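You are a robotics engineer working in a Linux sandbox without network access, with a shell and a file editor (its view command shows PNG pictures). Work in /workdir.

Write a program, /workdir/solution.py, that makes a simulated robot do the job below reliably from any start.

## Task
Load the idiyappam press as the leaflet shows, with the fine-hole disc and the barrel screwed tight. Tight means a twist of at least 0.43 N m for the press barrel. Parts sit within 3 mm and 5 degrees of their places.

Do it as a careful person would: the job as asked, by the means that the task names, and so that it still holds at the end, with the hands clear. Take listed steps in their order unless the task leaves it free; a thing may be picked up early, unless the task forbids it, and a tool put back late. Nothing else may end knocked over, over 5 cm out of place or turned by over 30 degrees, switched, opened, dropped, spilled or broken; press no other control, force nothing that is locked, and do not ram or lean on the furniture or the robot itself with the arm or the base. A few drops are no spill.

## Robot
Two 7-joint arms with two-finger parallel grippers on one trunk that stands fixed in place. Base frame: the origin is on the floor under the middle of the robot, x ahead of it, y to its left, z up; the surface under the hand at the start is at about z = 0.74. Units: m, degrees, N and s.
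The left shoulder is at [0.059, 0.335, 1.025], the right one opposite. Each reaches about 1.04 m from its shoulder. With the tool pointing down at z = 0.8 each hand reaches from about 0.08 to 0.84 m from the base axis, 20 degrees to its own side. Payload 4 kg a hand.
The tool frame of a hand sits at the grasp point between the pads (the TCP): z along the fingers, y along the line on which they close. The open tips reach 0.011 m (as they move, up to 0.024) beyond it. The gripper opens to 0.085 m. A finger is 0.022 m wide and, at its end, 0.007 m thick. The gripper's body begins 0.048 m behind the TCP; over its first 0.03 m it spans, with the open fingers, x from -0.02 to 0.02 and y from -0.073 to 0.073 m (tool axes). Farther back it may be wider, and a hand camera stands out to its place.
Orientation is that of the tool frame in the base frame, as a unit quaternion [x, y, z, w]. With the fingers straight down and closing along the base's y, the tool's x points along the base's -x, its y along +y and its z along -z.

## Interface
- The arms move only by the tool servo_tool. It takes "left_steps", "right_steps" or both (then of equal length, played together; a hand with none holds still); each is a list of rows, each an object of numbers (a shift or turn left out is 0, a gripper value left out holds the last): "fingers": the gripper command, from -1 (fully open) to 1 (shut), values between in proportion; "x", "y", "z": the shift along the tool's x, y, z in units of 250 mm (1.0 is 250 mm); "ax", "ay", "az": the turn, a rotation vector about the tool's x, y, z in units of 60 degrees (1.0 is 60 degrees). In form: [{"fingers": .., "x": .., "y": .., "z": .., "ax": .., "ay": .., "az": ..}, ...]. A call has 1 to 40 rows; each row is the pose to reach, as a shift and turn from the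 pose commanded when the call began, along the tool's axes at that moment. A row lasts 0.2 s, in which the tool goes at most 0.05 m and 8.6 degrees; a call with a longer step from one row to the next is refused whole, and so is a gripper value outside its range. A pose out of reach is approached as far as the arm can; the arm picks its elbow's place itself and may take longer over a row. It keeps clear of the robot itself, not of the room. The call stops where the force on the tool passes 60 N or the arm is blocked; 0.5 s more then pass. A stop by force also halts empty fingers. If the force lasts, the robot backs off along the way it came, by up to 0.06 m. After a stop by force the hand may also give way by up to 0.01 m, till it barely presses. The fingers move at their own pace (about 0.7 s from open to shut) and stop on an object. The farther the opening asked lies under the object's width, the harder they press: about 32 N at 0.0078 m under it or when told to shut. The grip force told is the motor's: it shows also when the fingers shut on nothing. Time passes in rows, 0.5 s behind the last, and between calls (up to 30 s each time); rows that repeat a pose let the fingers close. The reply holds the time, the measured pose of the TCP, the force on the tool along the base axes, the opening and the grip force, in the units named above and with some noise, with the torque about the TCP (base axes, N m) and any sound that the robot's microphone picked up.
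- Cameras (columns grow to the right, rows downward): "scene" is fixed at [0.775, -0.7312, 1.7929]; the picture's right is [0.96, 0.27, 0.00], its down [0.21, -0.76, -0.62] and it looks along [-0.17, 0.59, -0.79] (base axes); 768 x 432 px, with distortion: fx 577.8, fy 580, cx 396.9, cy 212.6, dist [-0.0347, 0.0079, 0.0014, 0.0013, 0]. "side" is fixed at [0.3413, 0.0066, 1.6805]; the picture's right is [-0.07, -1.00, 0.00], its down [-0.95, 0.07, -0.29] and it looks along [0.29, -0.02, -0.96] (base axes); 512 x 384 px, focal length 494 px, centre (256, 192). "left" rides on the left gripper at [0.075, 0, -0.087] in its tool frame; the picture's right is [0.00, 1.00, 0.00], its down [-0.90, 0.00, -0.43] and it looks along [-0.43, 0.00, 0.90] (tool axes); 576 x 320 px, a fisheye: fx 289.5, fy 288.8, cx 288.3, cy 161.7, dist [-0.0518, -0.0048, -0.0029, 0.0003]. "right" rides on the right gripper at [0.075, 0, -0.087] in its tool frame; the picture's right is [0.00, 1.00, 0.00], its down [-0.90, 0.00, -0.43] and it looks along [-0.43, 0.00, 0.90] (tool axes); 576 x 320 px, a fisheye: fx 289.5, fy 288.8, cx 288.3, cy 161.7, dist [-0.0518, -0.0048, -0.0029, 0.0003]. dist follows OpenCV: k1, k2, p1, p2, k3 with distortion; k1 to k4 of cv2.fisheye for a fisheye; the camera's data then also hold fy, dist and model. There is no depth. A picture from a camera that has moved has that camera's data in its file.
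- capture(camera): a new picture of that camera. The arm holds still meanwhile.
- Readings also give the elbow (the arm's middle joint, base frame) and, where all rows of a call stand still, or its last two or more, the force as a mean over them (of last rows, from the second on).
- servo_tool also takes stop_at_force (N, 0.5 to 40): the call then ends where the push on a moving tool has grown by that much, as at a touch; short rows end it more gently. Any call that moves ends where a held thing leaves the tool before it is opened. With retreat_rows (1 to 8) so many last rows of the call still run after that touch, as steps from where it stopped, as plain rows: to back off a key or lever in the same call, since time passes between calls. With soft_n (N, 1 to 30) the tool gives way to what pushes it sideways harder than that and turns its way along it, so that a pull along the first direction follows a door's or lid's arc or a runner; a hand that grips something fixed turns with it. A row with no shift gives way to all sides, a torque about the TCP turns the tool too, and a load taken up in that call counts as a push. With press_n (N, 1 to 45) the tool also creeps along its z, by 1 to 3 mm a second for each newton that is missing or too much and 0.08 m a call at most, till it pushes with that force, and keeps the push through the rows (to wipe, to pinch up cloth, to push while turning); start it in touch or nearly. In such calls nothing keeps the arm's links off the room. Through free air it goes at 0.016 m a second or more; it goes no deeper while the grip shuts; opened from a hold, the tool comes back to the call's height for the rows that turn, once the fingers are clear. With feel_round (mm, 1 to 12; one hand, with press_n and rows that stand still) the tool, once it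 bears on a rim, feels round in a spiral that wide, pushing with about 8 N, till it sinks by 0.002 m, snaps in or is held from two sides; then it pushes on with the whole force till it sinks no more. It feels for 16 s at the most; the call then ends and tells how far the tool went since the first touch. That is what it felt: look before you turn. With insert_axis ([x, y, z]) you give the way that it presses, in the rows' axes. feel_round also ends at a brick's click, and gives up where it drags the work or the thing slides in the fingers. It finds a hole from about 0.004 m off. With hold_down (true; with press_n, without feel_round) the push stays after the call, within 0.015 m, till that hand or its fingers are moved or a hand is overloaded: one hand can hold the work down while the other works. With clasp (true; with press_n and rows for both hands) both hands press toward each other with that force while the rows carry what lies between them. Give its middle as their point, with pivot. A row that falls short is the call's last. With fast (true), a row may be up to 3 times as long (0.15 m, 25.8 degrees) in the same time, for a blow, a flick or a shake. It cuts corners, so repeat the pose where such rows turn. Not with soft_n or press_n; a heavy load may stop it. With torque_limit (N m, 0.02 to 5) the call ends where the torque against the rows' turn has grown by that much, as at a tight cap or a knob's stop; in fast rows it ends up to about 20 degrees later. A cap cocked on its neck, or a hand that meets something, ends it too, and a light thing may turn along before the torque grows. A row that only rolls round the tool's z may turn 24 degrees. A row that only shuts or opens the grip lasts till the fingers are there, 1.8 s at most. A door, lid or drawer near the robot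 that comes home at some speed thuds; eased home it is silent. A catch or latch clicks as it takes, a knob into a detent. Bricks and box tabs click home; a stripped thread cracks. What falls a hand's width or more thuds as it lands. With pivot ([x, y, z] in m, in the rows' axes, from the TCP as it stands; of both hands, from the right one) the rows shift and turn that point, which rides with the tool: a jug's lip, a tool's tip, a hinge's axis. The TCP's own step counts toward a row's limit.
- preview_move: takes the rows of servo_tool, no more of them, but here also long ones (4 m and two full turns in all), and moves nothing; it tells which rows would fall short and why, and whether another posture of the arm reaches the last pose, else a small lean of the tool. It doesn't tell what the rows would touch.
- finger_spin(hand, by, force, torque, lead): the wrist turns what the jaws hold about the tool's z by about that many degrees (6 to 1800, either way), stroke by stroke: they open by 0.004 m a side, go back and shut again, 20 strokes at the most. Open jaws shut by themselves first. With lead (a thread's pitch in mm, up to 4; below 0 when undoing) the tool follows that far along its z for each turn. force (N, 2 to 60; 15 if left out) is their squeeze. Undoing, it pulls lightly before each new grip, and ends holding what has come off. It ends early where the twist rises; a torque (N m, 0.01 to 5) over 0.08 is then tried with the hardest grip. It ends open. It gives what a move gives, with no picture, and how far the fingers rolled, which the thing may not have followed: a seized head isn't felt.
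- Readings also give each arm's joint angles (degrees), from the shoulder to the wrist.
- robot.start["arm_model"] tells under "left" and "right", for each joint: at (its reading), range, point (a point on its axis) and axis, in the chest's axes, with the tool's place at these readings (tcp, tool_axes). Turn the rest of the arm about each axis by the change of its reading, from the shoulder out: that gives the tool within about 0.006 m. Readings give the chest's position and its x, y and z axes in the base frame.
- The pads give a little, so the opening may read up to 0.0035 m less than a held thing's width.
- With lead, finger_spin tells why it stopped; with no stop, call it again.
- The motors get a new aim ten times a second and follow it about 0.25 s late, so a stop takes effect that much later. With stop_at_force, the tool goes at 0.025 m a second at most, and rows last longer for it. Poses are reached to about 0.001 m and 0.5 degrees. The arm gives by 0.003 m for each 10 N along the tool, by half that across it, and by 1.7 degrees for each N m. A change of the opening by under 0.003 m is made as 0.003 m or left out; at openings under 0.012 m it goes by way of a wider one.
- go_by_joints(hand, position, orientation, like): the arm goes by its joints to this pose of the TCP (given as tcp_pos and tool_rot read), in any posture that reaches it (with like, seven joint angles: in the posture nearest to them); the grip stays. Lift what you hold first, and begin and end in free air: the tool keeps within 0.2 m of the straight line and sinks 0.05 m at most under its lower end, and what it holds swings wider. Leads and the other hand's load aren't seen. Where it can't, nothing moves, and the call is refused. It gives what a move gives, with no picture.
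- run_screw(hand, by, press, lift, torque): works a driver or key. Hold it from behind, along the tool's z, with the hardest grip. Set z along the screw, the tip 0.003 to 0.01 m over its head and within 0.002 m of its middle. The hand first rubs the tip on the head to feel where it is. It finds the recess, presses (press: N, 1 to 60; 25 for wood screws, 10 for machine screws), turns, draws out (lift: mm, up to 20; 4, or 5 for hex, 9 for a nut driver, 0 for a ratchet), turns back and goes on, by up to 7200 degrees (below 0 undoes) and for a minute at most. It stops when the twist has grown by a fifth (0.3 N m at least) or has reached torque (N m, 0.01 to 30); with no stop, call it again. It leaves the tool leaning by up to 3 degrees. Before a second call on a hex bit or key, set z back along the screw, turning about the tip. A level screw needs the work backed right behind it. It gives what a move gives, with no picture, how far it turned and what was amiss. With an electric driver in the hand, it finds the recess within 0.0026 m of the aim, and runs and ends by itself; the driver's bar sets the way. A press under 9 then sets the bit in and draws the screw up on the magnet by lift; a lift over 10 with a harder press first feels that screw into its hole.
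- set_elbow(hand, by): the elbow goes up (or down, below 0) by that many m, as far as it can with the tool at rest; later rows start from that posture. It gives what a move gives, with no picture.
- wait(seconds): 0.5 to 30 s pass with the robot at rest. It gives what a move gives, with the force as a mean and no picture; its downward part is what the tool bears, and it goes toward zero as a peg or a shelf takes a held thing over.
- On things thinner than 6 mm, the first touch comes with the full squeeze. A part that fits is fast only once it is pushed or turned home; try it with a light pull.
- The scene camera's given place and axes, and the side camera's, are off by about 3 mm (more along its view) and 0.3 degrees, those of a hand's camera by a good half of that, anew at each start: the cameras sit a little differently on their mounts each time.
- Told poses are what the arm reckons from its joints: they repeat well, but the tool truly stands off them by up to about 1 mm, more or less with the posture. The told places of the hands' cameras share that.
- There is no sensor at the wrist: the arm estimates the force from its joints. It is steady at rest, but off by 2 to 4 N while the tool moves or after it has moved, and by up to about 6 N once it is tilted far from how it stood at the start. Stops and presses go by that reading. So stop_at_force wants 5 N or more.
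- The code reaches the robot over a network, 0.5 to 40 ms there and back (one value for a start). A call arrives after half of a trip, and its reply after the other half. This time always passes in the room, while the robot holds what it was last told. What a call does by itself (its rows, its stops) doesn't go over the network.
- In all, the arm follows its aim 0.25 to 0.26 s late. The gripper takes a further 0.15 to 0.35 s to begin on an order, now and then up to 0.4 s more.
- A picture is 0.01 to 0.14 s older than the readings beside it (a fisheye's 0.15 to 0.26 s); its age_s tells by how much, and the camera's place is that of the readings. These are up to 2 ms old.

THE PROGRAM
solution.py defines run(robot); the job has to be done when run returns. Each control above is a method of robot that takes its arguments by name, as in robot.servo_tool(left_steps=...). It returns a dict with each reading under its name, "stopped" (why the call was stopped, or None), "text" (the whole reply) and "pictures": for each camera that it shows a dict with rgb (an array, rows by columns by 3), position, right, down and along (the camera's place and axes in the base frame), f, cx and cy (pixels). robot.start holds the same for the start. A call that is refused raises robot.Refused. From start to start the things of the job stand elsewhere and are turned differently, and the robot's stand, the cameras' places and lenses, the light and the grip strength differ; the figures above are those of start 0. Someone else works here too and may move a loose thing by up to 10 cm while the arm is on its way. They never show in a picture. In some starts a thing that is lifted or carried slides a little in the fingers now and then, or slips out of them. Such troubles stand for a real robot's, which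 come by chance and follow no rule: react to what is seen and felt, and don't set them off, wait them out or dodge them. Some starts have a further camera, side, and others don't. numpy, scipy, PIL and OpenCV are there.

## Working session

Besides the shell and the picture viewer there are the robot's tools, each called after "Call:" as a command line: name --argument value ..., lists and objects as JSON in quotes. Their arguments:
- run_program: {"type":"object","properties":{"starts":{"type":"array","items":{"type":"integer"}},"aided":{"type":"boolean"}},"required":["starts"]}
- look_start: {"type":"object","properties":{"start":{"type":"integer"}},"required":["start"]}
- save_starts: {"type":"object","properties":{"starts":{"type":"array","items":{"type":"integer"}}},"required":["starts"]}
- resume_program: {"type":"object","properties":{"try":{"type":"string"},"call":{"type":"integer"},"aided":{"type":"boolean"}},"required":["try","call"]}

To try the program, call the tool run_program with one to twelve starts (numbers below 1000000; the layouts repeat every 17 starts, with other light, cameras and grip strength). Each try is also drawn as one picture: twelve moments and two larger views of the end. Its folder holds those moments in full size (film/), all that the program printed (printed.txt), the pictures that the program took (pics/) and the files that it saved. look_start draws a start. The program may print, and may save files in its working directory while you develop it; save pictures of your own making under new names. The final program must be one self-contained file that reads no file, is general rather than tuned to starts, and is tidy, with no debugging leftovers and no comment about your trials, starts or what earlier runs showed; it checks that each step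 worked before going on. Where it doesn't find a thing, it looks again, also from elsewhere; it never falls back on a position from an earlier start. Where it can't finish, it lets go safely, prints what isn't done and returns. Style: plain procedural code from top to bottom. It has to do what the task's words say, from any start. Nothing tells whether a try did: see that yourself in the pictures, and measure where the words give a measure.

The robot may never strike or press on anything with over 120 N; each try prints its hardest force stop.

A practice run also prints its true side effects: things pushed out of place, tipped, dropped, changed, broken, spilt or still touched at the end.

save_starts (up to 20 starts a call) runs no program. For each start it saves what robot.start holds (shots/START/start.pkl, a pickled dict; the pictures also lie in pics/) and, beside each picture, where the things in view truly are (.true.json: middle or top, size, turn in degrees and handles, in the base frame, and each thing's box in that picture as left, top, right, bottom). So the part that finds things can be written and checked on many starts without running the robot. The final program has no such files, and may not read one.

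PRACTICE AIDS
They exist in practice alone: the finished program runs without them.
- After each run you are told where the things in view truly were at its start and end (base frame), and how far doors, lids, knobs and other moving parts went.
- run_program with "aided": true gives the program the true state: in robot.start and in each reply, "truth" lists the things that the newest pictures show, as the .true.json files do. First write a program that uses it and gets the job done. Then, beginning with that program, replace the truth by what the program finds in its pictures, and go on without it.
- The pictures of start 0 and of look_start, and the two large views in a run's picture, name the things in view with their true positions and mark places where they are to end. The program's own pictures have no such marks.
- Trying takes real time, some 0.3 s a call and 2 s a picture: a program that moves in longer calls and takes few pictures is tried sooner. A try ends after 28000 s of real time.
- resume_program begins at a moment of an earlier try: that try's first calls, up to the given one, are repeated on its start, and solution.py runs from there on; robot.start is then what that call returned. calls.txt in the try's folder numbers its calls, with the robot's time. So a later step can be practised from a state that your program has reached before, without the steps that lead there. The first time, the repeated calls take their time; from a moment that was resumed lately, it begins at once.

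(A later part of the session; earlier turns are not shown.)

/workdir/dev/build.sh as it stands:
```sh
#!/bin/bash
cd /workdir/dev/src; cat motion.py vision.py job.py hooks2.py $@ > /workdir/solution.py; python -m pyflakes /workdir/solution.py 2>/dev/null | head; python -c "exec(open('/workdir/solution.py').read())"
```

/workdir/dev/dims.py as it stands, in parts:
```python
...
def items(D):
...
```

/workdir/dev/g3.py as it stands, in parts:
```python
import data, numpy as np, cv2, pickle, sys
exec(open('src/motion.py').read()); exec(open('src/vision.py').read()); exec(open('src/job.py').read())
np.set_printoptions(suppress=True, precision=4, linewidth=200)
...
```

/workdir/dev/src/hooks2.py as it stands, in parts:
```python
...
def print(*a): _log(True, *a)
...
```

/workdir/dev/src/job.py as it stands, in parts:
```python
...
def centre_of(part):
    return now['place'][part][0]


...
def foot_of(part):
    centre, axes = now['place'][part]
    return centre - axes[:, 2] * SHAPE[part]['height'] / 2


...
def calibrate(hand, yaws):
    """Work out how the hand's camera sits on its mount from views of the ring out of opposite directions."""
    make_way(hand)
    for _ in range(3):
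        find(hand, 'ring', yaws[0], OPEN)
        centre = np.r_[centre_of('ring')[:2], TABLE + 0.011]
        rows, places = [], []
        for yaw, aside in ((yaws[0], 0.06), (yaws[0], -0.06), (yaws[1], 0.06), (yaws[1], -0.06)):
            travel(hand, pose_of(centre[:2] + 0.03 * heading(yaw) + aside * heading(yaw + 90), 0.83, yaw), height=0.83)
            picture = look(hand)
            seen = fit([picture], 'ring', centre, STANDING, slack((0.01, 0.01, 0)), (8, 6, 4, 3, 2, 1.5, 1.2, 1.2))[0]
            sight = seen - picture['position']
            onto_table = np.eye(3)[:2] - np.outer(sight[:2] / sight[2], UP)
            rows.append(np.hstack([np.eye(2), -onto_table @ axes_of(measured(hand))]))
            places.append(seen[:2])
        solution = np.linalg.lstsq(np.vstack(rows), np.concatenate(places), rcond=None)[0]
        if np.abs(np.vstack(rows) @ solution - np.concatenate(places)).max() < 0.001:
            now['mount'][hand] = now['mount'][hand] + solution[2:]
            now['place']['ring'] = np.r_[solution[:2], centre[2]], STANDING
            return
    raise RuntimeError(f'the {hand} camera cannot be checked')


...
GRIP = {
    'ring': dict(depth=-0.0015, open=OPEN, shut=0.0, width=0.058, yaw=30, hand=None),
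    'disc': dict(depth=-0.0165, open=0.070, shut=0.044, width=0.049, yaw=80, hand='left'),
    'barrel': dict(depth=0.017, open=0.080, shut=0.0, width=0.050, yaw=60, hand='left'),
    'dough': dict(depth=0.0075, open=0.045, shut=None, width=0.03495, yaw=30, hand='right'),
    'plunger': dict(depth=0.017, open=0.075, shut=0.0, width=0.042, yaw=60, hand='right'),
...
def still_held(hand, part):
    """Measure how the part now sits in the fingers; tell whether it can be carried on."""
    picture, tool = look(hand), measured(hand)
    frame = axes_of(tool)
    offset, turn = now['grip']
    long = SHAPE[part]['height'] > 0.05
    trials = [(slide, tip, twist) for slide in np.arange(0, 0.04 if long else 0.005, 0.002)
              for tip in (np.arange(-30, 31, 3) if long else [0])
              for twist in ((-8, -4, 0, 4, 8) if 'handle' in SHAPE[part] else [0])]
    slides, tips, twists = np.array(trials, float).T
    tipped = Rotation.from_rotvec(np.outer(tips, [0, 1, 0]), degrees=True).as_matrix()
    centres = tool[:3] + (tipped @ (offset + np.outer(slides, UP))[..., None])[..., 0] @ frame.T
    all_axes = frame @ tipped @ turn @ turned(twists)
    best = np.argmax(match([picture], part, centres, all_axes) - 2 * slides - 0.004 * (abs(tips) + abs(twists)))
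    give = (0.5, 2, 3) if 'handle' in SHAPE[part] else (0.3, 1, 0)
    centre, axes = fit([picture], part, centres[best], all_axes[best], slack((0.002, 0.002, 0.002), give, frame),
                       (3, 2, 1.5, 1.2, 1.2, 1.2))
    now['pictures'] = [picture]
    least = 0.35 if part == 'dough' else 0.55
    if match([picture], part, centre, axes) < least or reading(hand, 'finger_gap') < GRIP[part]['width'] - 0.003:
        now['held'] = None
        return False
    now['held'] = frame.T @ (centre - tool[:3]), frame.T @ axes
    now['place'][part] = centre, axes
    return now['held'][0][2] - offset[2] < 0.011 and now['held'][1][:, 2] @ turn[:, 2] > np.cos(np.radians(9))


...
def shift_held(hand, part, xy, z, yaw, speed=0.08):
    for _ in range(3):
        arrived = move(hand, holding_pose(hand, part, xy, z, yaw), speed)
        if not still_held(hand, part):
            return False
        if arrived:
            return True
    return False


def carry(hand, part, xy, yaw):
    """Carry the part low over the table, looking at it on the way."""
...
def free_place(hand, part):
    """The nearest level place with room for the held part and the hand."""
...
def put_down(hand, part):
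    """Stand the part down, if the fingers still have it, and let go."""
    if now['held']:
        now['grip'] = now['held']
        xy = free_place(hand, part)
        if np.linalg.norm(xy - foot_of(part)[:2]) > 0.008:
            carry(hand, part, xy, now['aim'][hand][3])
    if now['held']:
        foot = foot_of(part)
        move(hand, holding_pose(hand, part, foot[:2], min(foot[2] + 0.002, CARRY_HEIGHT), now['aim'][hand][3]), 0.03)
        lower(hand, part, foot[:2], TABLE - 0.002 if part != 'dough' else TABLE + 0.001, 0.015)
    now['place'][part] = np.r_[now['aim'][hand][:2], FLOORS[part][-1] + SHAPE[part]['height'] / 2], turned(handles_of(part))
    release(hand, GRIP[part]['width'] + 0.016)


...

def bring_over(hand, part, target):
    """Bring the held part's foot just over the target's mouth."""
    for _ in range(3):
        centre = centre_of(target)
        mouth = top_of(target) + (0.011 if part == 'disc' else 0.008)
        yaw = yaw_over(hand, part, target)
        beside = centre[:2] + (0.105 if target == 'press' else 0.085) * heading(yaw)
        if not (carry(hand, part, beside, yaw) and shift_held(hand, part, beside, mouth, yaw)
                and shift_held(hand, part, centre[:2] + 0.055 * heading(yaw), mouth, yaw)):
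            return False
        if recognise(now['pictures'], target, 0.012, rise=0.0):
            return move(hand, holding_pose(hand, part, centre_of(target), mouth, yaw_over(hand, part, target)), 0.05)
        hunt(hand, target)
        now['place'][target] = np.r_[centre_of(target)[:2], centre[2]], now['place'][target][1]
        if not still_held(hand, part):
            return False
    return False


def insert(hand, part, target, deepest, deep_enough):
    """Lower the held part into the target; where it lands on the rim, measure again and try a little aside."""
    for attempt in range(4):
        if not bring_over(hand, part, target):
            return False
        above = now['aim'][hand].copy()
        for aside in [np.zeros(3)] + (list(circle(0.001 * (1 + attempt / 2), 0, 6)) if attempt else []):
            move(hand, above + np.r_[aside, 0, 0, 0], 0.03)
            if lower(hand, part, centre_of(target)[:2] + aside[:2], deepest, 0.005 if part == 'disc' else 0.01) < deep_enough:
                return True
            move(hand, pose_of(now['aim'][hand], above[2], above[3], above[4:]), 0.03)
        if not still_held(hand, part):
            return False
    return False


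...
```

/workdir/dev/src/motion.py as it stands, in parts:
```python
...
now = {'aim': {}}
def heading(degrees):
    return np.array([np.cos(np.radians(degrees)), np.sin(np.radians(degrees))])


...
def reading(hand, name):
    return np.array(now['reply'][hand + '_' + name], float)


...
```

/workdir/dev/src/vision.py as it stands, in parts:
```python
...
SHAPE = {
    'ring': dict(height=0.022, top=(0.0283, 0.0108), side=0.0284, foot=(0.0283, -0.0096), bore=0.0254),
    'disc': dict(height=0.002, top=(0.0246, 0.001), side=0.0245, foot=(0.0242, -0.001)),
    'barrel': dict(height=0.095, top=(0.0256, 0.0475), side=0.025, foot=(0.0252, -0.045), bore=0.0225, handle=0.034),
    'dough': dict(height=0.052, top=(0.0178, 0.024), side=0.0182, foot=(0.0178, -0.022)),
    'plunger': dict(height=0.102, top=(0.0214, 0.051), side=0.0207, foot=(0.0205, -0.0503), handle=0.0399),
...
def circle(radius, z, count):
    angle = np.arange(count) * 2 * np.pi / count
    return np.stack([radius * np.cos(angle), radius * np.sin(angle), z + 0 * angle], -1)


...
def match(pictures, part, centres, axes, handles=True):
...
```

View /workdir/v/a.png

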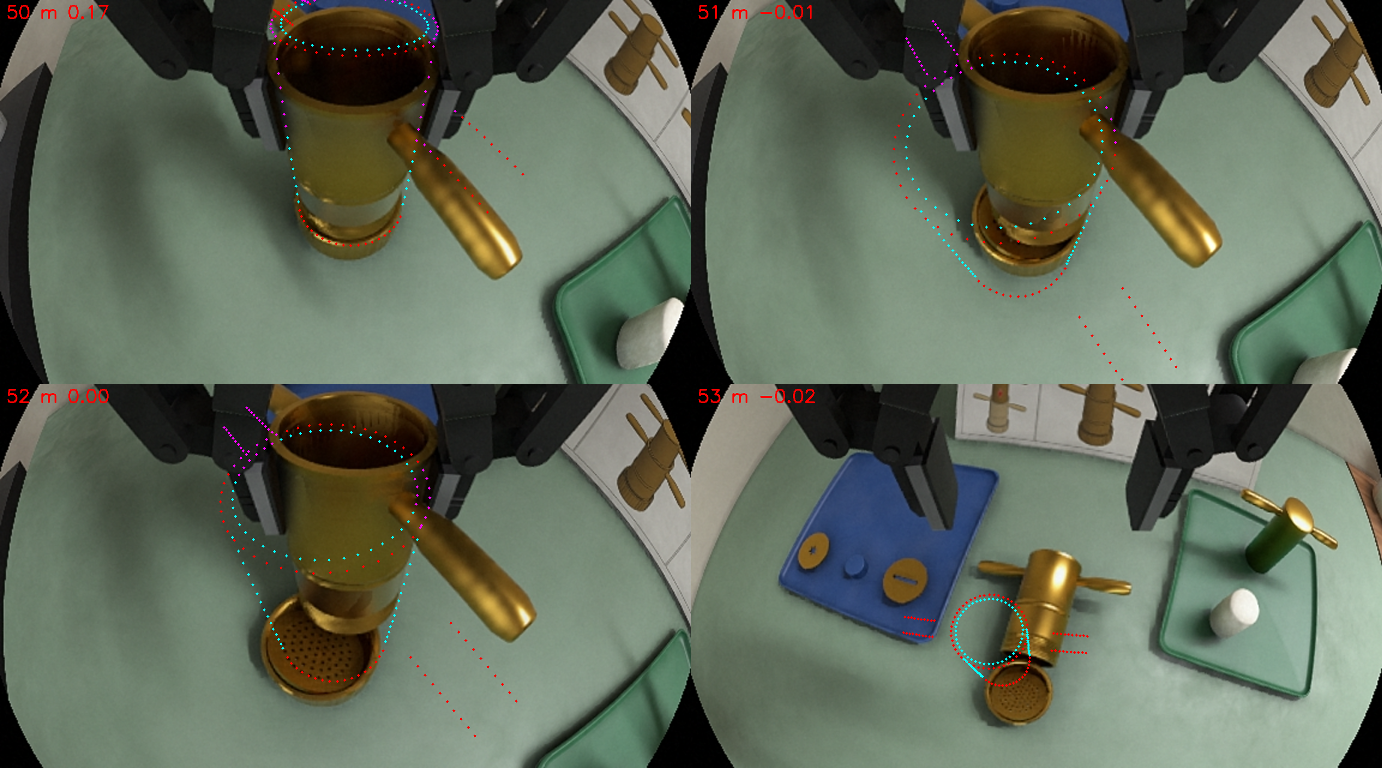

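```bash
cd /workdir/runs; sed -n 148,190p 050_start137/full.txt | grep -v "^PIC" | cut -c1-200
```

```text
HELD 38 barrel True [0.6463 0.1774 0.8117] err [-0.7 -0.6 -0.3] foot err [-0.6 -0.2] yaw err -0.5 tilt 0.4/0 m 0.91 off [-0.4 -0.3 29.9]
   136.9 L shift_held<carry<bring_over<insert [0.6352 0.1526 0.8414] [54.1  0.   0. ] err [ 0.7  0.2 -0. ] [-0.1 -0.   0.3] gap 0.0491 40.6 F [-1.0, 0.8, -2.1] Mz -0.11 E [0.37 0.24 1.29] [ 18  50   1
HELD 39 barrel True [0.6363 0.1529 0.8117] err [-0.7 -1.1 -0.3] foot err [-0.6 -0.8] yaw err 0.2 tilt 0.3/0 m 0.90 off [-0.2 -0.3 29.7]
   138.4 L shift_held<carry<bring_over<insert [0.6251 0.1278 0.8412] [54.8  0.   0. ] err [ 0.6 -0.6 -0.1] [-0.  -0.2  0.2] gap 0.0491 41.0 F [-1.7, 1.3, -3.1] Mz -0.08 E [0.36 0.22 1.29] [ 21  50   2
HELD 40 barrel True [0.6257 0.1274 0.8113] err [-0.3 -0.6  0.3] foot err [-0.4 -0.5] yaw err -0.1 tilt 0.2/0 m 0.89 off [-0.2 -0.  29.8]
   140.0 L shift_held<carry<bring_over<insert [0.6153 0.1028 0.8413] [55.5  0.   0. ] err [ 0.4 -0.2 -0.2] [-0.1 -0.3  0.1] gap 0.0491 41.0 F [-2.1, 1.6, -3.5] Mz -0.22 E [0.36 0.21 1.29] [ 23  50   2
HELD 41 barrel True [0.6158 0.1028 0.8113] err [-0.2 -0.2  0.3] foot err [-0.3 -0. ] yaw err -0.5 tilt 0.3/0 m 0.90 off [-0.3 -0.2 29.8]
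   141.5 L shift_held<carry<bring_over<insert [0.605  0.0778 0.8413] [56.3  0.   0. ] err [ 0.7  0.  -0. ] [ 0.2 -0.1  0.5] gap 0.0491 40.6 F [-1.8, -1.2, -4.0] Mz -0.16 E [0.35 0.19 1.29] [ 26  50   
HELD 42 barrel True [0.606  0.0782 0.8112] err [-0.  -0.8 -0.8] foot err [ 0.  -0.3] yaw err -0.5 tilt 0.6/0 m 0.89 off [-0.4 -0.2 30.1]
   143.1 L shift_held<carry<bring_over<insert [0.5772 0.0766 0.8416] [57.2  0.   0. ] err [ 0.6 -0.4 -0.1] [0.  0.1 0.3] gap 0.0491 40.8 F [-0.8, 0.0, -3.5] Mz -0.14 E [0.34 0.19 1.31] [27 47  2 74 -2
HELD 43 barrel True [0.5782 0.0768 0.8115] err [ 0.2 -0.2 -0.5] foot err [0.4 0.2] yaw err -0.5 tilt 0.5/0 m 0.88 off [-0.6 -0.  30.1]
   144.6 L shift_held<carry<bring_over<insert [0.5496 0.0751 0.8416] [58.1  0.   0. ] err [ 0.6 -0.2  0.2] [-0.2  0.1  0.3] gap 0.0491 39.9 F [-0.6, -0.7, -2.2] Mz -0.15 E [0.32 0.19 1.33] [29 44  2 8
HELD 44 barrel True [0.5504 0.0754 0.8119] err [-0.6 -0.6 -0.1] foot err [-0.4 -0.3] yaw err 0.1 tilt 0.5/0 m 0.89 off [-0.3  0.  29.9]
   146.2 L shift_held<carry<bring_over<insert [0.5222 0.0741 0.8414] [59.1  0.   0. ] err [ 0.1  0.1 -0.8] [-0.3  0.3  0. ] gap 0.0491 40.4 F [-0.8, -1.6, -4.2] Mz -0.19 E [0.3  0.19 1.34] [31 41  3 8
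HELD 45 barrel True [0.5227 0.0746 0.811 ] err [-0.3 -0.4 -0. ] foot err [ 0.  -0.2] yaw err -0.0 tilt 0.5/0 m 0.89 off [-0.4 -0.  29.6]
   147.7 L shift_held<carry<bring_over<insert [0.4945 0.0728 0.8411] [60.  0.  0.] err [ 0.7  0.2 -0. ] [-0.3  0.1  0.1] gap 0.0491 40.2 F [-1.4, 1.1, -3.8] Mz -0.12 E [0.29 0.19 1.35] [32 39  3 91 -2
HELD 46 barrel True [0.4956 0.0731 0.8111] err [-0.4 -0.9  0.1] foot err [-0.1 -0.7] yaw err -0.1 tilt 0.4/0 m 0.89 off [-0.2 -0.3 30. ]
   149.0 L shift_held<bring_over<insert<load [0.4943 0.0731 0.8475] [60.  0.  0.] err [ 0.4  0.1 -0. ] [-0.3  0.   0.2] gap 0.0491 40.9 F [-1.6, 1.4, -3.8] Mz -0.25 E [0.28 0.2  1.35] [32 38  3 91 -2 
HELD 47 barrel True [0.4951 0.0735 0.8176] err [ 0.1 -0.5 -0.4] foot err [ 0.4 -0.3] yaw err -0.1 tilt 0.4/0 m 0.86 off [-0.4 -0.2 29.9]
   150.5 L shift_held<bring_over<insert<load [0.4792 0.047  0.8474] [60.  0.  0.] err [ 0.4 -0.  -0.5] [-0.3  0.   0.2] gap 0.0491 40.6 F [-0.4, -0.3, -3.5] Mz -0.09 E [0.28 0.18 1.35] [36 38  3 91 -2
HELD 48 barrel True [0.48   0.0474 0.8172] err [-0.  -0.6  0.2] foot err [ 0.2 -0.4] yaw err -0.1 tilt 0.4/0 m 0.87 off [-0.4 -0.1 29.7]
SEEN 48 ring 0.012 [ 0.4512 -0.0016  0.751 ] err [-0.8 -0.6  0. ] foot err [-0.8 -0.6] yaw err -0.0 tilt 0.0/0 m 1.00 bring_over<insert<load<load_barrel
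   152.9 L bring_over<insert<load<load_barrel [ 0.4506 -0.0021  0.8472] [60.  0.  0.] err [ 1.  -0.3 -0. ] [-0.3  0.   0.2] gap 0.0491 40.8 F [-3.0, -0.8, -3.9] Mz -0.14 E [0.26 0.15 1.35] [43 39  4 8
   153.8 L insert<load<load_barrel [ 0.4506 -0.0021  0.8472] [60.  0.  0.] err [ 0.8 -0.1 -0.3] [-0.3  0.   0.2] gap 0.0491 40.6 F [-3.0, -0.6, -3.9] Mz -0.13 E [0.26 0.15 1.35] [43 39  4 89 -3 52 82]
   155.3 L touch_down<lower<lower<insert [ 0.4506 -0.0021  0.8232] [60.  0.  0.] err [ 1.3 -0.1 19.6] [-0.3  0.1  0.1] gap 0.0491 40.5 F [-1.1, -0.6, -1.8] Mz -0.05 E [0.26 0.15 1.35] [42 40  4 89 -3 
   156.4 L touch_down<lower<lower<insert [ 0.4506 -0.0021  0.8232] [60.  0.  0.] err [ 0.6 -0.1 19.4] [-0.3  0.2  0.1] gap 0.0491 40.7 F [0.0, -0.3, -0.9] Mz -0.08 E [0.26 0.15 1.35] [43 40  4 89 -3 5
LOWERED barrel 0.7654
   157.3 L insert<load<load_barrel [ 0.4512 -0.0022  0.8472] [60.  0.  0.] err [-0.1 -0.2  0.6] [0.3 0.1 0.1] gap 0.0491 40.8 F [-1.0, 0.1, -4.5] Mz -0.18 E [0.26 0.15 1.35] [43 39  4 89 -3 52 82]   
HELD 49 barrel True [ 0.4492 -0.0066  0.8191] err [-2.8 -5.6  1.1] foot err [ -5.4 -10.2] yaw err -3.5 tilt 6.5/0 m 0.66 off [ 4.6 -0.4 28.7]
   158.9 L shift_held<carry<bring_over<insert [ 0.4468 -0.0099  0.8406] [60.   3.4  5.7] err [-0.3 -0.9  3.4] [ 0.4 -0.6  0. ] gap 0.0491 40.1 F [-3.3, 1.9, 2.9] Mz -0.12 E [0.24 0.12 1.34] [49 41  7 
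   159.8 L shift_held<carry<bring_over<insert [ 0.4468 -0.0099  0.8406] [60.   3.4  5.7] err [0.2 0.3 2.3] [-0.1 -0.3  0.2] gap 0.0491 39.7 F [-2.5, 1.9, 6.4] Mz -0.08 E [0.24 0.12 1.34] [49 41  7 87 
```

```bash
cd /workdir/runs; for p in disc barrel dough plunger; do echo -n "$p: "; for d in 039_* 047_* 050_*; do echo -n "$(grep "LOWERED $p" $d/full.txt | awk '{printf "%.1f,", ($3-0.74)*1000}') "; done; echo; done; python - <<'E'
import glob,re,collections,numpy as np
S=collections.defaultdict(list)
for f in glob.glob('/workdir/runs/0[45][07]_*/full.txt'):
    if '040' in f: continue
    for l in open(f):
        m=re.match(r'HELD \d+ (\w+) True.* m ([\d.]+)',l)
        if m: S[m.group(1)].append(float(m.group(2)))
for k,v in S.items(): print(k,len(v),np.percentile(v,[0,1,5,25,50]))
E
```

```text
disc:  24.5, 23.7, 23.2, 10.0, 24.1, 24.7, 25.5, 23.6, 24.9, 25.5, 22.3, 23.9, 24.8, 23.6, 23.9, 22.8, 24.1, 24.5, 23.4, 21.4, 23.6, 25.3, 24.6, 24.7, 22.8, 24.6, 22.3, 22.0, 23.5, 
barrel:  13.2, 12.3, 11.9,  12.9, 13.1, 13.2, 13.6, 1.8,10.8, 3.1,2.9,12.0, 12.4, 11.3, 13.5, 11.9, 9.0, 13.5, 14.2, 11.5, 25.4,26.2,12.2, 10.8, 12.0, 14.8, 12.0, 12.8, 10.7, 3.6,12.6, 13.0, 12.6, 9.9, 
dough:  84.6, 84.9, 85.7,  85.1, 79.7, 78.5, 78.1, 77.6, 78.3, 78.8, 78.1, 77.9, 78.8, 78.6, 78.2, 80.6, 79.3, 81.5, 79.0, 79.0, 79.4, 81.9, 78.8, 79.3, 79.3, 78.4, 80.4, 80.5, 
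plunger:  59.2, 1.5,59.1, 60.0,  60.1, 59.8, 59.1, 60.0, 58.5, 59.3, 58.9, 59.8, 59.8, 59.4, 58.4, 60.7, 59.4, 59.3, 59.2, 59.0, 60.1, 58.7, 58.5, 59.0, 59.8, 59.1, 9.0,59.3, 59.3, 58.6, 
ring 158 [0.89   0.92   0.9485 0.9725 0.99  ]
disc 203 [1. 1. 1. 1. 1.]
barrel 383 [0.6   0.731 0.83  0.88  0.9  ]
dough 250 [0.64   0.6845 0.75   0.81   0.85  ]
plunger 314 [0.68 0.68 0.7  0.73 0.75]
```

```bash
cd /workdir/runs; grep -n -B7 -A16 "LOWERED barrel 0.766" 050_start137/full.txt | grep -v "PIC" | cut -c1-190; grep -B5 "LOWERED barrel 0.752" 050_start137/full.txt | cut -c1-190; grep CALIB 050_start137/full.txt
```

```text
275-HELD 68 barrel True [0.4778 0.0454 0.8176] err [-0.2 -0.6  0.6] foot err [-0.2 -0.3] yaw err -0.1 tilt 0.4/0 m 0.76 off [ 1.1 -0.4 30.5]
276-SEEN 68 ring 0.012 [0.4612 0.0068 0.751 ] err [-0.8 -1.2  0. ] foot err [-0.8 -1.2] yaw err -0.0 tilt 0.0/0 m 0.86 bring_over<insert<load<load_barrel
277-   250.9 L bring_over<insert<load<load_barrel [0.4612 0.0078 0.848 ] [60.  0.  0.] err [-0.5  0.3 -0.7] [ 0.1 -0.3  0.3] gap 0.0491 40.7 F [-1.6, 0.8, -3.2] Mz -0.07 E [0.2  0.06 1.32] [
278-   251.8 L insert<load<load_barrel [0.4612 0.0078 0.848 ] [60.  0.  0.] err [-0.3  0.1  0.2] [ 0.1 -0.3  0.2] gap 0.0491 40.3 F [-1.7, 0.2, -3.7] Mz -0.1 E [0.2  0.06 1.32] [ 64  45  43 
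279-   253.2 L touch_down<lower<lower<insert [0.4612 0.0078 0.824 ] [60.  0.  0.] err [-0.1 -0.  20.4] [ 0.1 -0.3  0.2] gap 0.0491 40.6 F [-2.3, -0.9, -1.8] Mz -0.03 E [0.2  0.06 1.32] [ 63 
280-   254.4 L touch_down<lower<lower<insert [0.4612 0.0078 0.824 ] [60.  0.  0.] err [-0.  -0.  20.2] [ 0.1 -0.4  0.3] gap 0.0491 41.2 F [-2.6, -0.6, -2.4] Mz -0.08 E [0.2  0.06 1.32] [ 63 
281:LOWERED barrel 0.7662
282-   255.3 L insert<load<load_barrel [0.4612 0.0078 0.848 ] [60.  0.  0.] err [-1.   0.3 -0.3] [ 0.1  0.1 -0.2] gap 0.0491 40.6 F [-2.2, 0.6, -3.6] Mz -0.22 E [0.2  0.07 1.32] [ 64  44  43
284-HELD 69 barrel True [0.4592 0.0048 0.8179] err [-0.8 -3.2  0.9] foot err [-1.2 -4.4] yaw err -0.6 tilt 1.5/0 m 0.86 off [ 3.3 -0.7 29.8]
285-   256.6 L shift_held<carry<bring_over<insert [0.4595 0.0063 0.8414] [60.   0.7  1.2] err [0.3 0.3 2.9] [ 0.1  0.  -0.1] gap 0.0491 40.8 F [-2.7, 1.5, 2.8] Mz -0.05 E [0.19 0.06 1.32] [ 
286-   257.5 L shift_held<carry<bring_over<insert [0.4595 0.0063 0.8414] [60.   0.7  1.2] err [0.2 0.  2.3] [ 0.1 -0.1 -0.1] gap 0.0491 41.1 F [-3.0, 2.7, 7.6] Mz -0.08 E [0.2  0.06 1.32] [ 
287-   258.4 L shift_held<carry<bring_over<insert [0.4595 0.0063 0.8414] [60.   0.7  1.2] err [0.6 0.3 1.6] [ 0.1  0.  -0.1] gap 0.0491 41.1 F [-1.9, 2.8, 8.8] Mz -0.08 E [0.2  0.06 1.32] [ 
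289-HELD 70 barrel True [0.4591 0.0046 0.8129] err [-0.9 -2.4  0.9] foot err [-0.9 -2.6] yaw err -0.3 tilt 0.3/1 m 0.83 off [ 2.9 -0.1 30. ]
290-   260.8 L shift_held<carry<bring_over<insert [0.4581 0.0308 0.8416] [60.1  0.8  1.3] err [-1.6 -0.7 -6.8] [-0.2  0.2  0.2] gap 0.0491 40.3 F [-3.2, -1.5, -3.5] Mz -0.17 E [0.2  0.07 1.3
291-   261.7 L shift_held<carry<bring_over<insert [0.4581 0.0308 0.8416] [60.1  0.8  1.3] err [-0.4  0.  -0.5] [-0.1 -0.1 -0.1] gap 0.0491 41.0 F [-2.1, 1.0, -4.8] Mz -0.23 E [0.2  0.07 1.33
293-HELD 71 barrel True [0.4577 0.0299 0.8106] err [-0.3 -1.1  0.6] foot err [-0.1 -1. ] yaw err 0.0 tilt 0.4/0 m 0.69 off [ 1.5 -0.5 30.5]
294-   263.2 L shift_held<carry<bring_over<insert [0.4554 0.0545 0.842 ] [60.1  0.3  1. ] err [-0.2  0.  -0.3] [-0.2  0.1 -0.1] gap 0.0491 40.3 F [-2.8, -2.3, -2.3] Mz -0.13 E [0.2  0.08 1.3
296-HELD 72 barrel True [0.4549 0.0536 0.8111] err [-0.1 -0.4  0.1] foot err [ 0.1 -0.3] yaw err 0.0 tilt 0.2/0 m 0.68 off [ 1.4 -0.2 30.6]
297-   264.7 L shift_held<carry<bring_over<insert [0.4537 0.0788 0.8421] [60.1  0.2  0.8] err [ 0.3 -0.   0. ] [-0.2  0.2  0.1] gap 0.0491 40.5 F [-1.9, -1.0, -2.7] Mz -0.16 E [0.2  0.1  1.3
SEEN 88 ring 0.012 [0.4566 0.028  0.751 ] err [-0.4 -2.   0. ] foot err [-0.4 -2. ] yaw err -0.0 tilt 0.0/0 m 1.00 bring_over<insert<load<load_barrel
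   293.2 L bring_over<insert<load<load_barrel [0.4569 0.0296 0.8483] [60.  0.  0.] err [ 0.3  0.1 -0.9] [0.  0.1 0.1] gap 0.0491 40.4 F [-0.7, 0.6, -2.9] Mz -0.11 E [0.2  0.08 1.33] [ 62  43
   294.1 L insert<load<load_barrel [0.4569 0.0296 0.8483] [60.  0.  0.] err [ 0.4  0.1 -0.7] [ 0.   0.1 -0.1] gap 0.0491 40.5 F [-0.8, 0.7, -2.9] Mz -0.11 E [0.2  0.08 1.33] [ 62  43  42  93
   296.8 L touch_down<lower<lower<insert [0.4569 0.0296 0.8243] [60.  0.  0.] err [-0.2 -0.2  6.3] [0.  0.1 0.1] gap 0.0491 40.4 F [-1.9, 0.2, -1.3] Mz -0.01 E [0.21 0.07 1.32] [ 62  44  41 
   298.1 L touch_down<lower<lower<insert [0.4569 0.0296 0.8243] [60.  0.  0.] err [-0.2 -0.3  6.2] [0.  0.1 0.1] gap 0.0491 40.6 F [-1.1, 0.1, -1.3] Mz -0.08 E [0.21 0.07 1.32] [ 62  44  41 
LOWERED barrel 0.7522
CALIBRATE right [-1.4002  0.3984  2.9212] [ 0.452  -0.0008  0.751 ] err [-0.   0.2  0. ] foot err [-0.   0.2] yaw err -0.0 tilt 0.0/0
CALIBRATE left [1.0184 1.6035 0.1126] [ 0.4507 -0.001   0.751 ] err [-1.3  0.   0. ] foot err [-1.3  0. ] yaw err -0.0 tilt 0.0/0
```

```bash
cd /workdir/dev; python - <<'E'
s=open('src/job.py').read()
def rep(a,b):
    global s
    assert s.count(a)==1,(a,s.count(a))
    s=s.replace(a,b)
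rep("""    least = 0.35 if part == 'dough' else 0.55
    if match([picture], part, centre, axes) < least or reading(hand, 'finger_gap') < GRIP[part]['width'] - 0.003:
        now['held'] = None
        return False
    now['held'] = frame.T @ (centre - tool[:3]), frame.T @ axes
    now['place'][part] = centre, axes
""","""    seen = match([picture], part, centre, axes) > (0.35 if part == 'dough' else 0.55)
    felt = reading(hand, 'finger_gap') > GRIP[part]['width'] - 0.003
    if not felt or not (seen or 'handle' in SHAPE[part]):
        now['held'] = None
        return False
    if seen:
        now['held'] = frame.T @ (centre - tool[:3]), frame.T @ axes
    now['place'][part] = tool[:3] + frame @ now['held'][0], frame @ now['held'][1]
""")
rep("""    if now['held']:
        now['grip'] = now['held']
        xy = free_place(hand, part)
        if np.linalg.norm(xy - foot_of(part)[:2]) > 0.008:
            carry(hand, part, xy, now['aim'][hand][3])
    if now['held']:
""","""    for _ in range(3):
        if not now['held']:
            break
        now['grip'] = now['held']
        xy = free_place(hand, part)
        if np.linalg.norm(xy - foot_of(part)[:2]) < 0.008 or carry(hand, part, xy, now['aim'][hand][3]):
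            break
    if now['held']:
""")
rep("""def bring_over(hand, part, target):""","""def beside(target, yaw):
    return centre_of(target)[:2] + (0.105 if target == 'press' else 0.085) * heading(yaw)


def bring_over(hand, part, target):""")
rep("""        beside = centre[:2] + (0.105 if target == 'press' else 0.085) * heading(yaw)
        if not (carry(hand, part, beside, yaw) and shift_held(hand, part, beside, mouth, yaw)
""","""        if not (carry(hand, part, beside(target, yaw), yaw) and shift_held(hand, part, beside(target, yaw), mouth, yaw)
""")
rep("""    \"\"\"Lower the held part into the target; where it lands on the rim, measure again and try a little aside.\"\"\"""",
"""    \"\"\"Lower the held part into the target; where it lands on the rim, try a little aside and measure again.\"\"\"""")
rep("""        for aside in [np.zeros(3)] + (list(circle(0.001 * (1 + attempt / 2), 0, 6)) if attempt else []):
""","""        tries = 6 if attempt or part == 'barrel' else 0
        for aside in [np.zeros(3)] + list(circle(0.001 * (1 + attempt / 2), 0, 6)[:tries]):
""")
rep("""        if not still_held(hand, part):
            return False
    return False


def load(""","""        if not shift_held(hand, part, beside(target, above[3]), foot_of(part)[2], above[3]):
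            return False
    return False


def load(""")
open('src/job.py','w').write(s)
E
grep -n -A22 "^def bring_over" src/job.py; grep -n -B3 -A12 "HELD 84 plunger" ../runs/050_start145/full.txt | cut -c1-200
```

```text
554:def bring_over(hand, part, target):
555-    """Bring the held part's foot just over the target's mouth."""
556-    for _ in range(3):
557-        centre = centre_of(target)
558-        mouth = top_of(target) + (0.011 if part == 'disc' else 0.008)
559-        yaw = yaw_over(hand, part, target)
560-        if not (carry(hand, part, beside(target, yaw), yaw) and shift_held(hand, part, beside(target, yaw), mouth, yaw)
561-                and shift_held(hand, part, centre[:2] + 0.055 * heading(yaw), mouth, yaw)):
562-            return False
563-        if recognise(now['pictures'], target, 0.012, rise=0.0):
564-            return move(hand, holding_pose(hand, part, centre_of(target), mouth, yaw_over(hand, part, target)), 0.05)
565-        hunt(hand, target)
566-        now['place'][target] = np.r_[centre_of(target)[:2], centre[2]], now['place'][target][1]
567-        if not still_held(hand, part):
568-            return False
569-    return False
570-
571-
572-def insert(hand, part, target, deepest, deep_enough):
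573-    """Lower the held part into the target; where it lands on the rim, try a little aside and measure again."""
574-    for attempt in range(4):
575-        if not bring_over(hand, part, target):
576-            return False
425-HELD 83 plunger True [ 0.6844 -0.1866  0.8149] err [-0.6  0.4 -1.1] foot err [-0.2  0.2] yaw err -0.4 tilt 0.5/0 m 0.77 off [-0.   0.1 34.5]
426-   471.9 R shift_held<carry<bring_over<insert [ 0.6653 -0.1661  0.8495] [-57.6   0.    0. ] err [-0.3 -0.7  1.3] [ 0.2  0.3 -0.2] gap 0.0417 36.8 F [2.7, 0.6, -1.3] Mz 0.03 E [ 0.39 -0.27  1.28] [
427-PIC 84 call 347 still_held<still_held<shift_held<carry
428:HELD 84 plunger False [ 0.6643 -0.1644  0.8017] err [-6.7  9.6  6.7] foot err [-8.8 12.8] yaw err 1.5 tilt 4.3/1 m 0.89 off [ 2.6  0.5 49. ]
429- 471.9 call 347 put_down right plunger from load<load_plunger
430-   473.4 R shift_held<carry<put_down<load [ 0.661  -0.1605  0.8641] [-57.6   2.6  -3.8] err [ 0.4 -0.3 -0.3] [0.2 0.3 0.3] gap 0.0417 36.2 F [1.2, 0.0, -4.5] Mz -0.1 E [ 0.38 -0.26  1.29] [14 51 -
431-PIC 85 call 349 still_held<still_held<shift_held<carry
432-HELD 85 plunger True [ 0.6645 -0.1639  0.813 ] err [-4.5  8.1  4. ] foot err [-3.7  7.4] yaw err 1.1 tilt 1.2/5 m 0.91 off [-0.2  0.5 51. ]
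433-   474.7 R shift_held<carry<put_down<load [ 0.6816 -0.1834  0.8659] [-57.6   2.   -2.8] err [ 0.1 -0.1  0.2] [0.2 0.  0.1] gap 0.0417 36.4 F [0.2, 0.1, -4.2] Mz 0.0 E [ 0.39 -0.27  1.28] [ 11  53 
434-PIC 86 call 351 still_held<still_held<shift_held<carry
435-HELD 86 plunger True [ 0.684  -0.1857  0.8152] err [-5.   7.3  4.2] foot err [-5.   7.3] yaw err 1.2 tilt 0.0/3 m 0.91 off [-0.1  0.5 51. ]
436-   476.3 R shift_held<carry<put_down<load [ 0.7002 -0.2047  0.8659] [-57.6   2.1  -2.7] err [ 0.3 -0.1 -0.5] [ 0.2 -0.   0. ] gap 0.0417 36.4 F [-0.2, 1.2, -3.1] Mz -0.11 E [ 0.4  -0.28  1.26] [  
437-PIC 87 call 353 still_held<still_held<shift_held<carry
438-HELD 87 plunger True [ 0.7029 -0.2071  0.8144] err [-4.1  7.9  4.4] foot err [-3.9  7.8] yaw err 1.1 tilt 0.2/3 m 0.92 off [-0.3  0.6 51.1]
439-   477.6 R put_down<load<load_plunger [ 0.7007 -0.2049  0.866 ] [-57.6   1.9  -2.6] err [-0.2  0.1 -0.3] [ 0.2  0.1 -0.1] gap 0.0417 36.2 F [0.2, 1.1, -3.3] Mz -0.1 E [ 0.4  -0.28  1.27] [  9  55 
440-   479.5 R touch_down<lower<lower<put_down [ 0.7007 -0.2049  0.84  ] [-57.6   1.9  -2.6] err [-0.1 -0.1 11.1] [ 0.2  0.1 -0.1] gap 0.0417 35.8 F [1.1, -0.3, -1.8] Mz -0.13 E [ 0.41 -0.28  1.26] [ 
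```

```bash
cd /workdir/dev; ./build.sh; ls ../runs/050_start137
```

```text
calls.txt
data.pkl
film
film.png
full.txt
pics
printed.txt
solution.py
```

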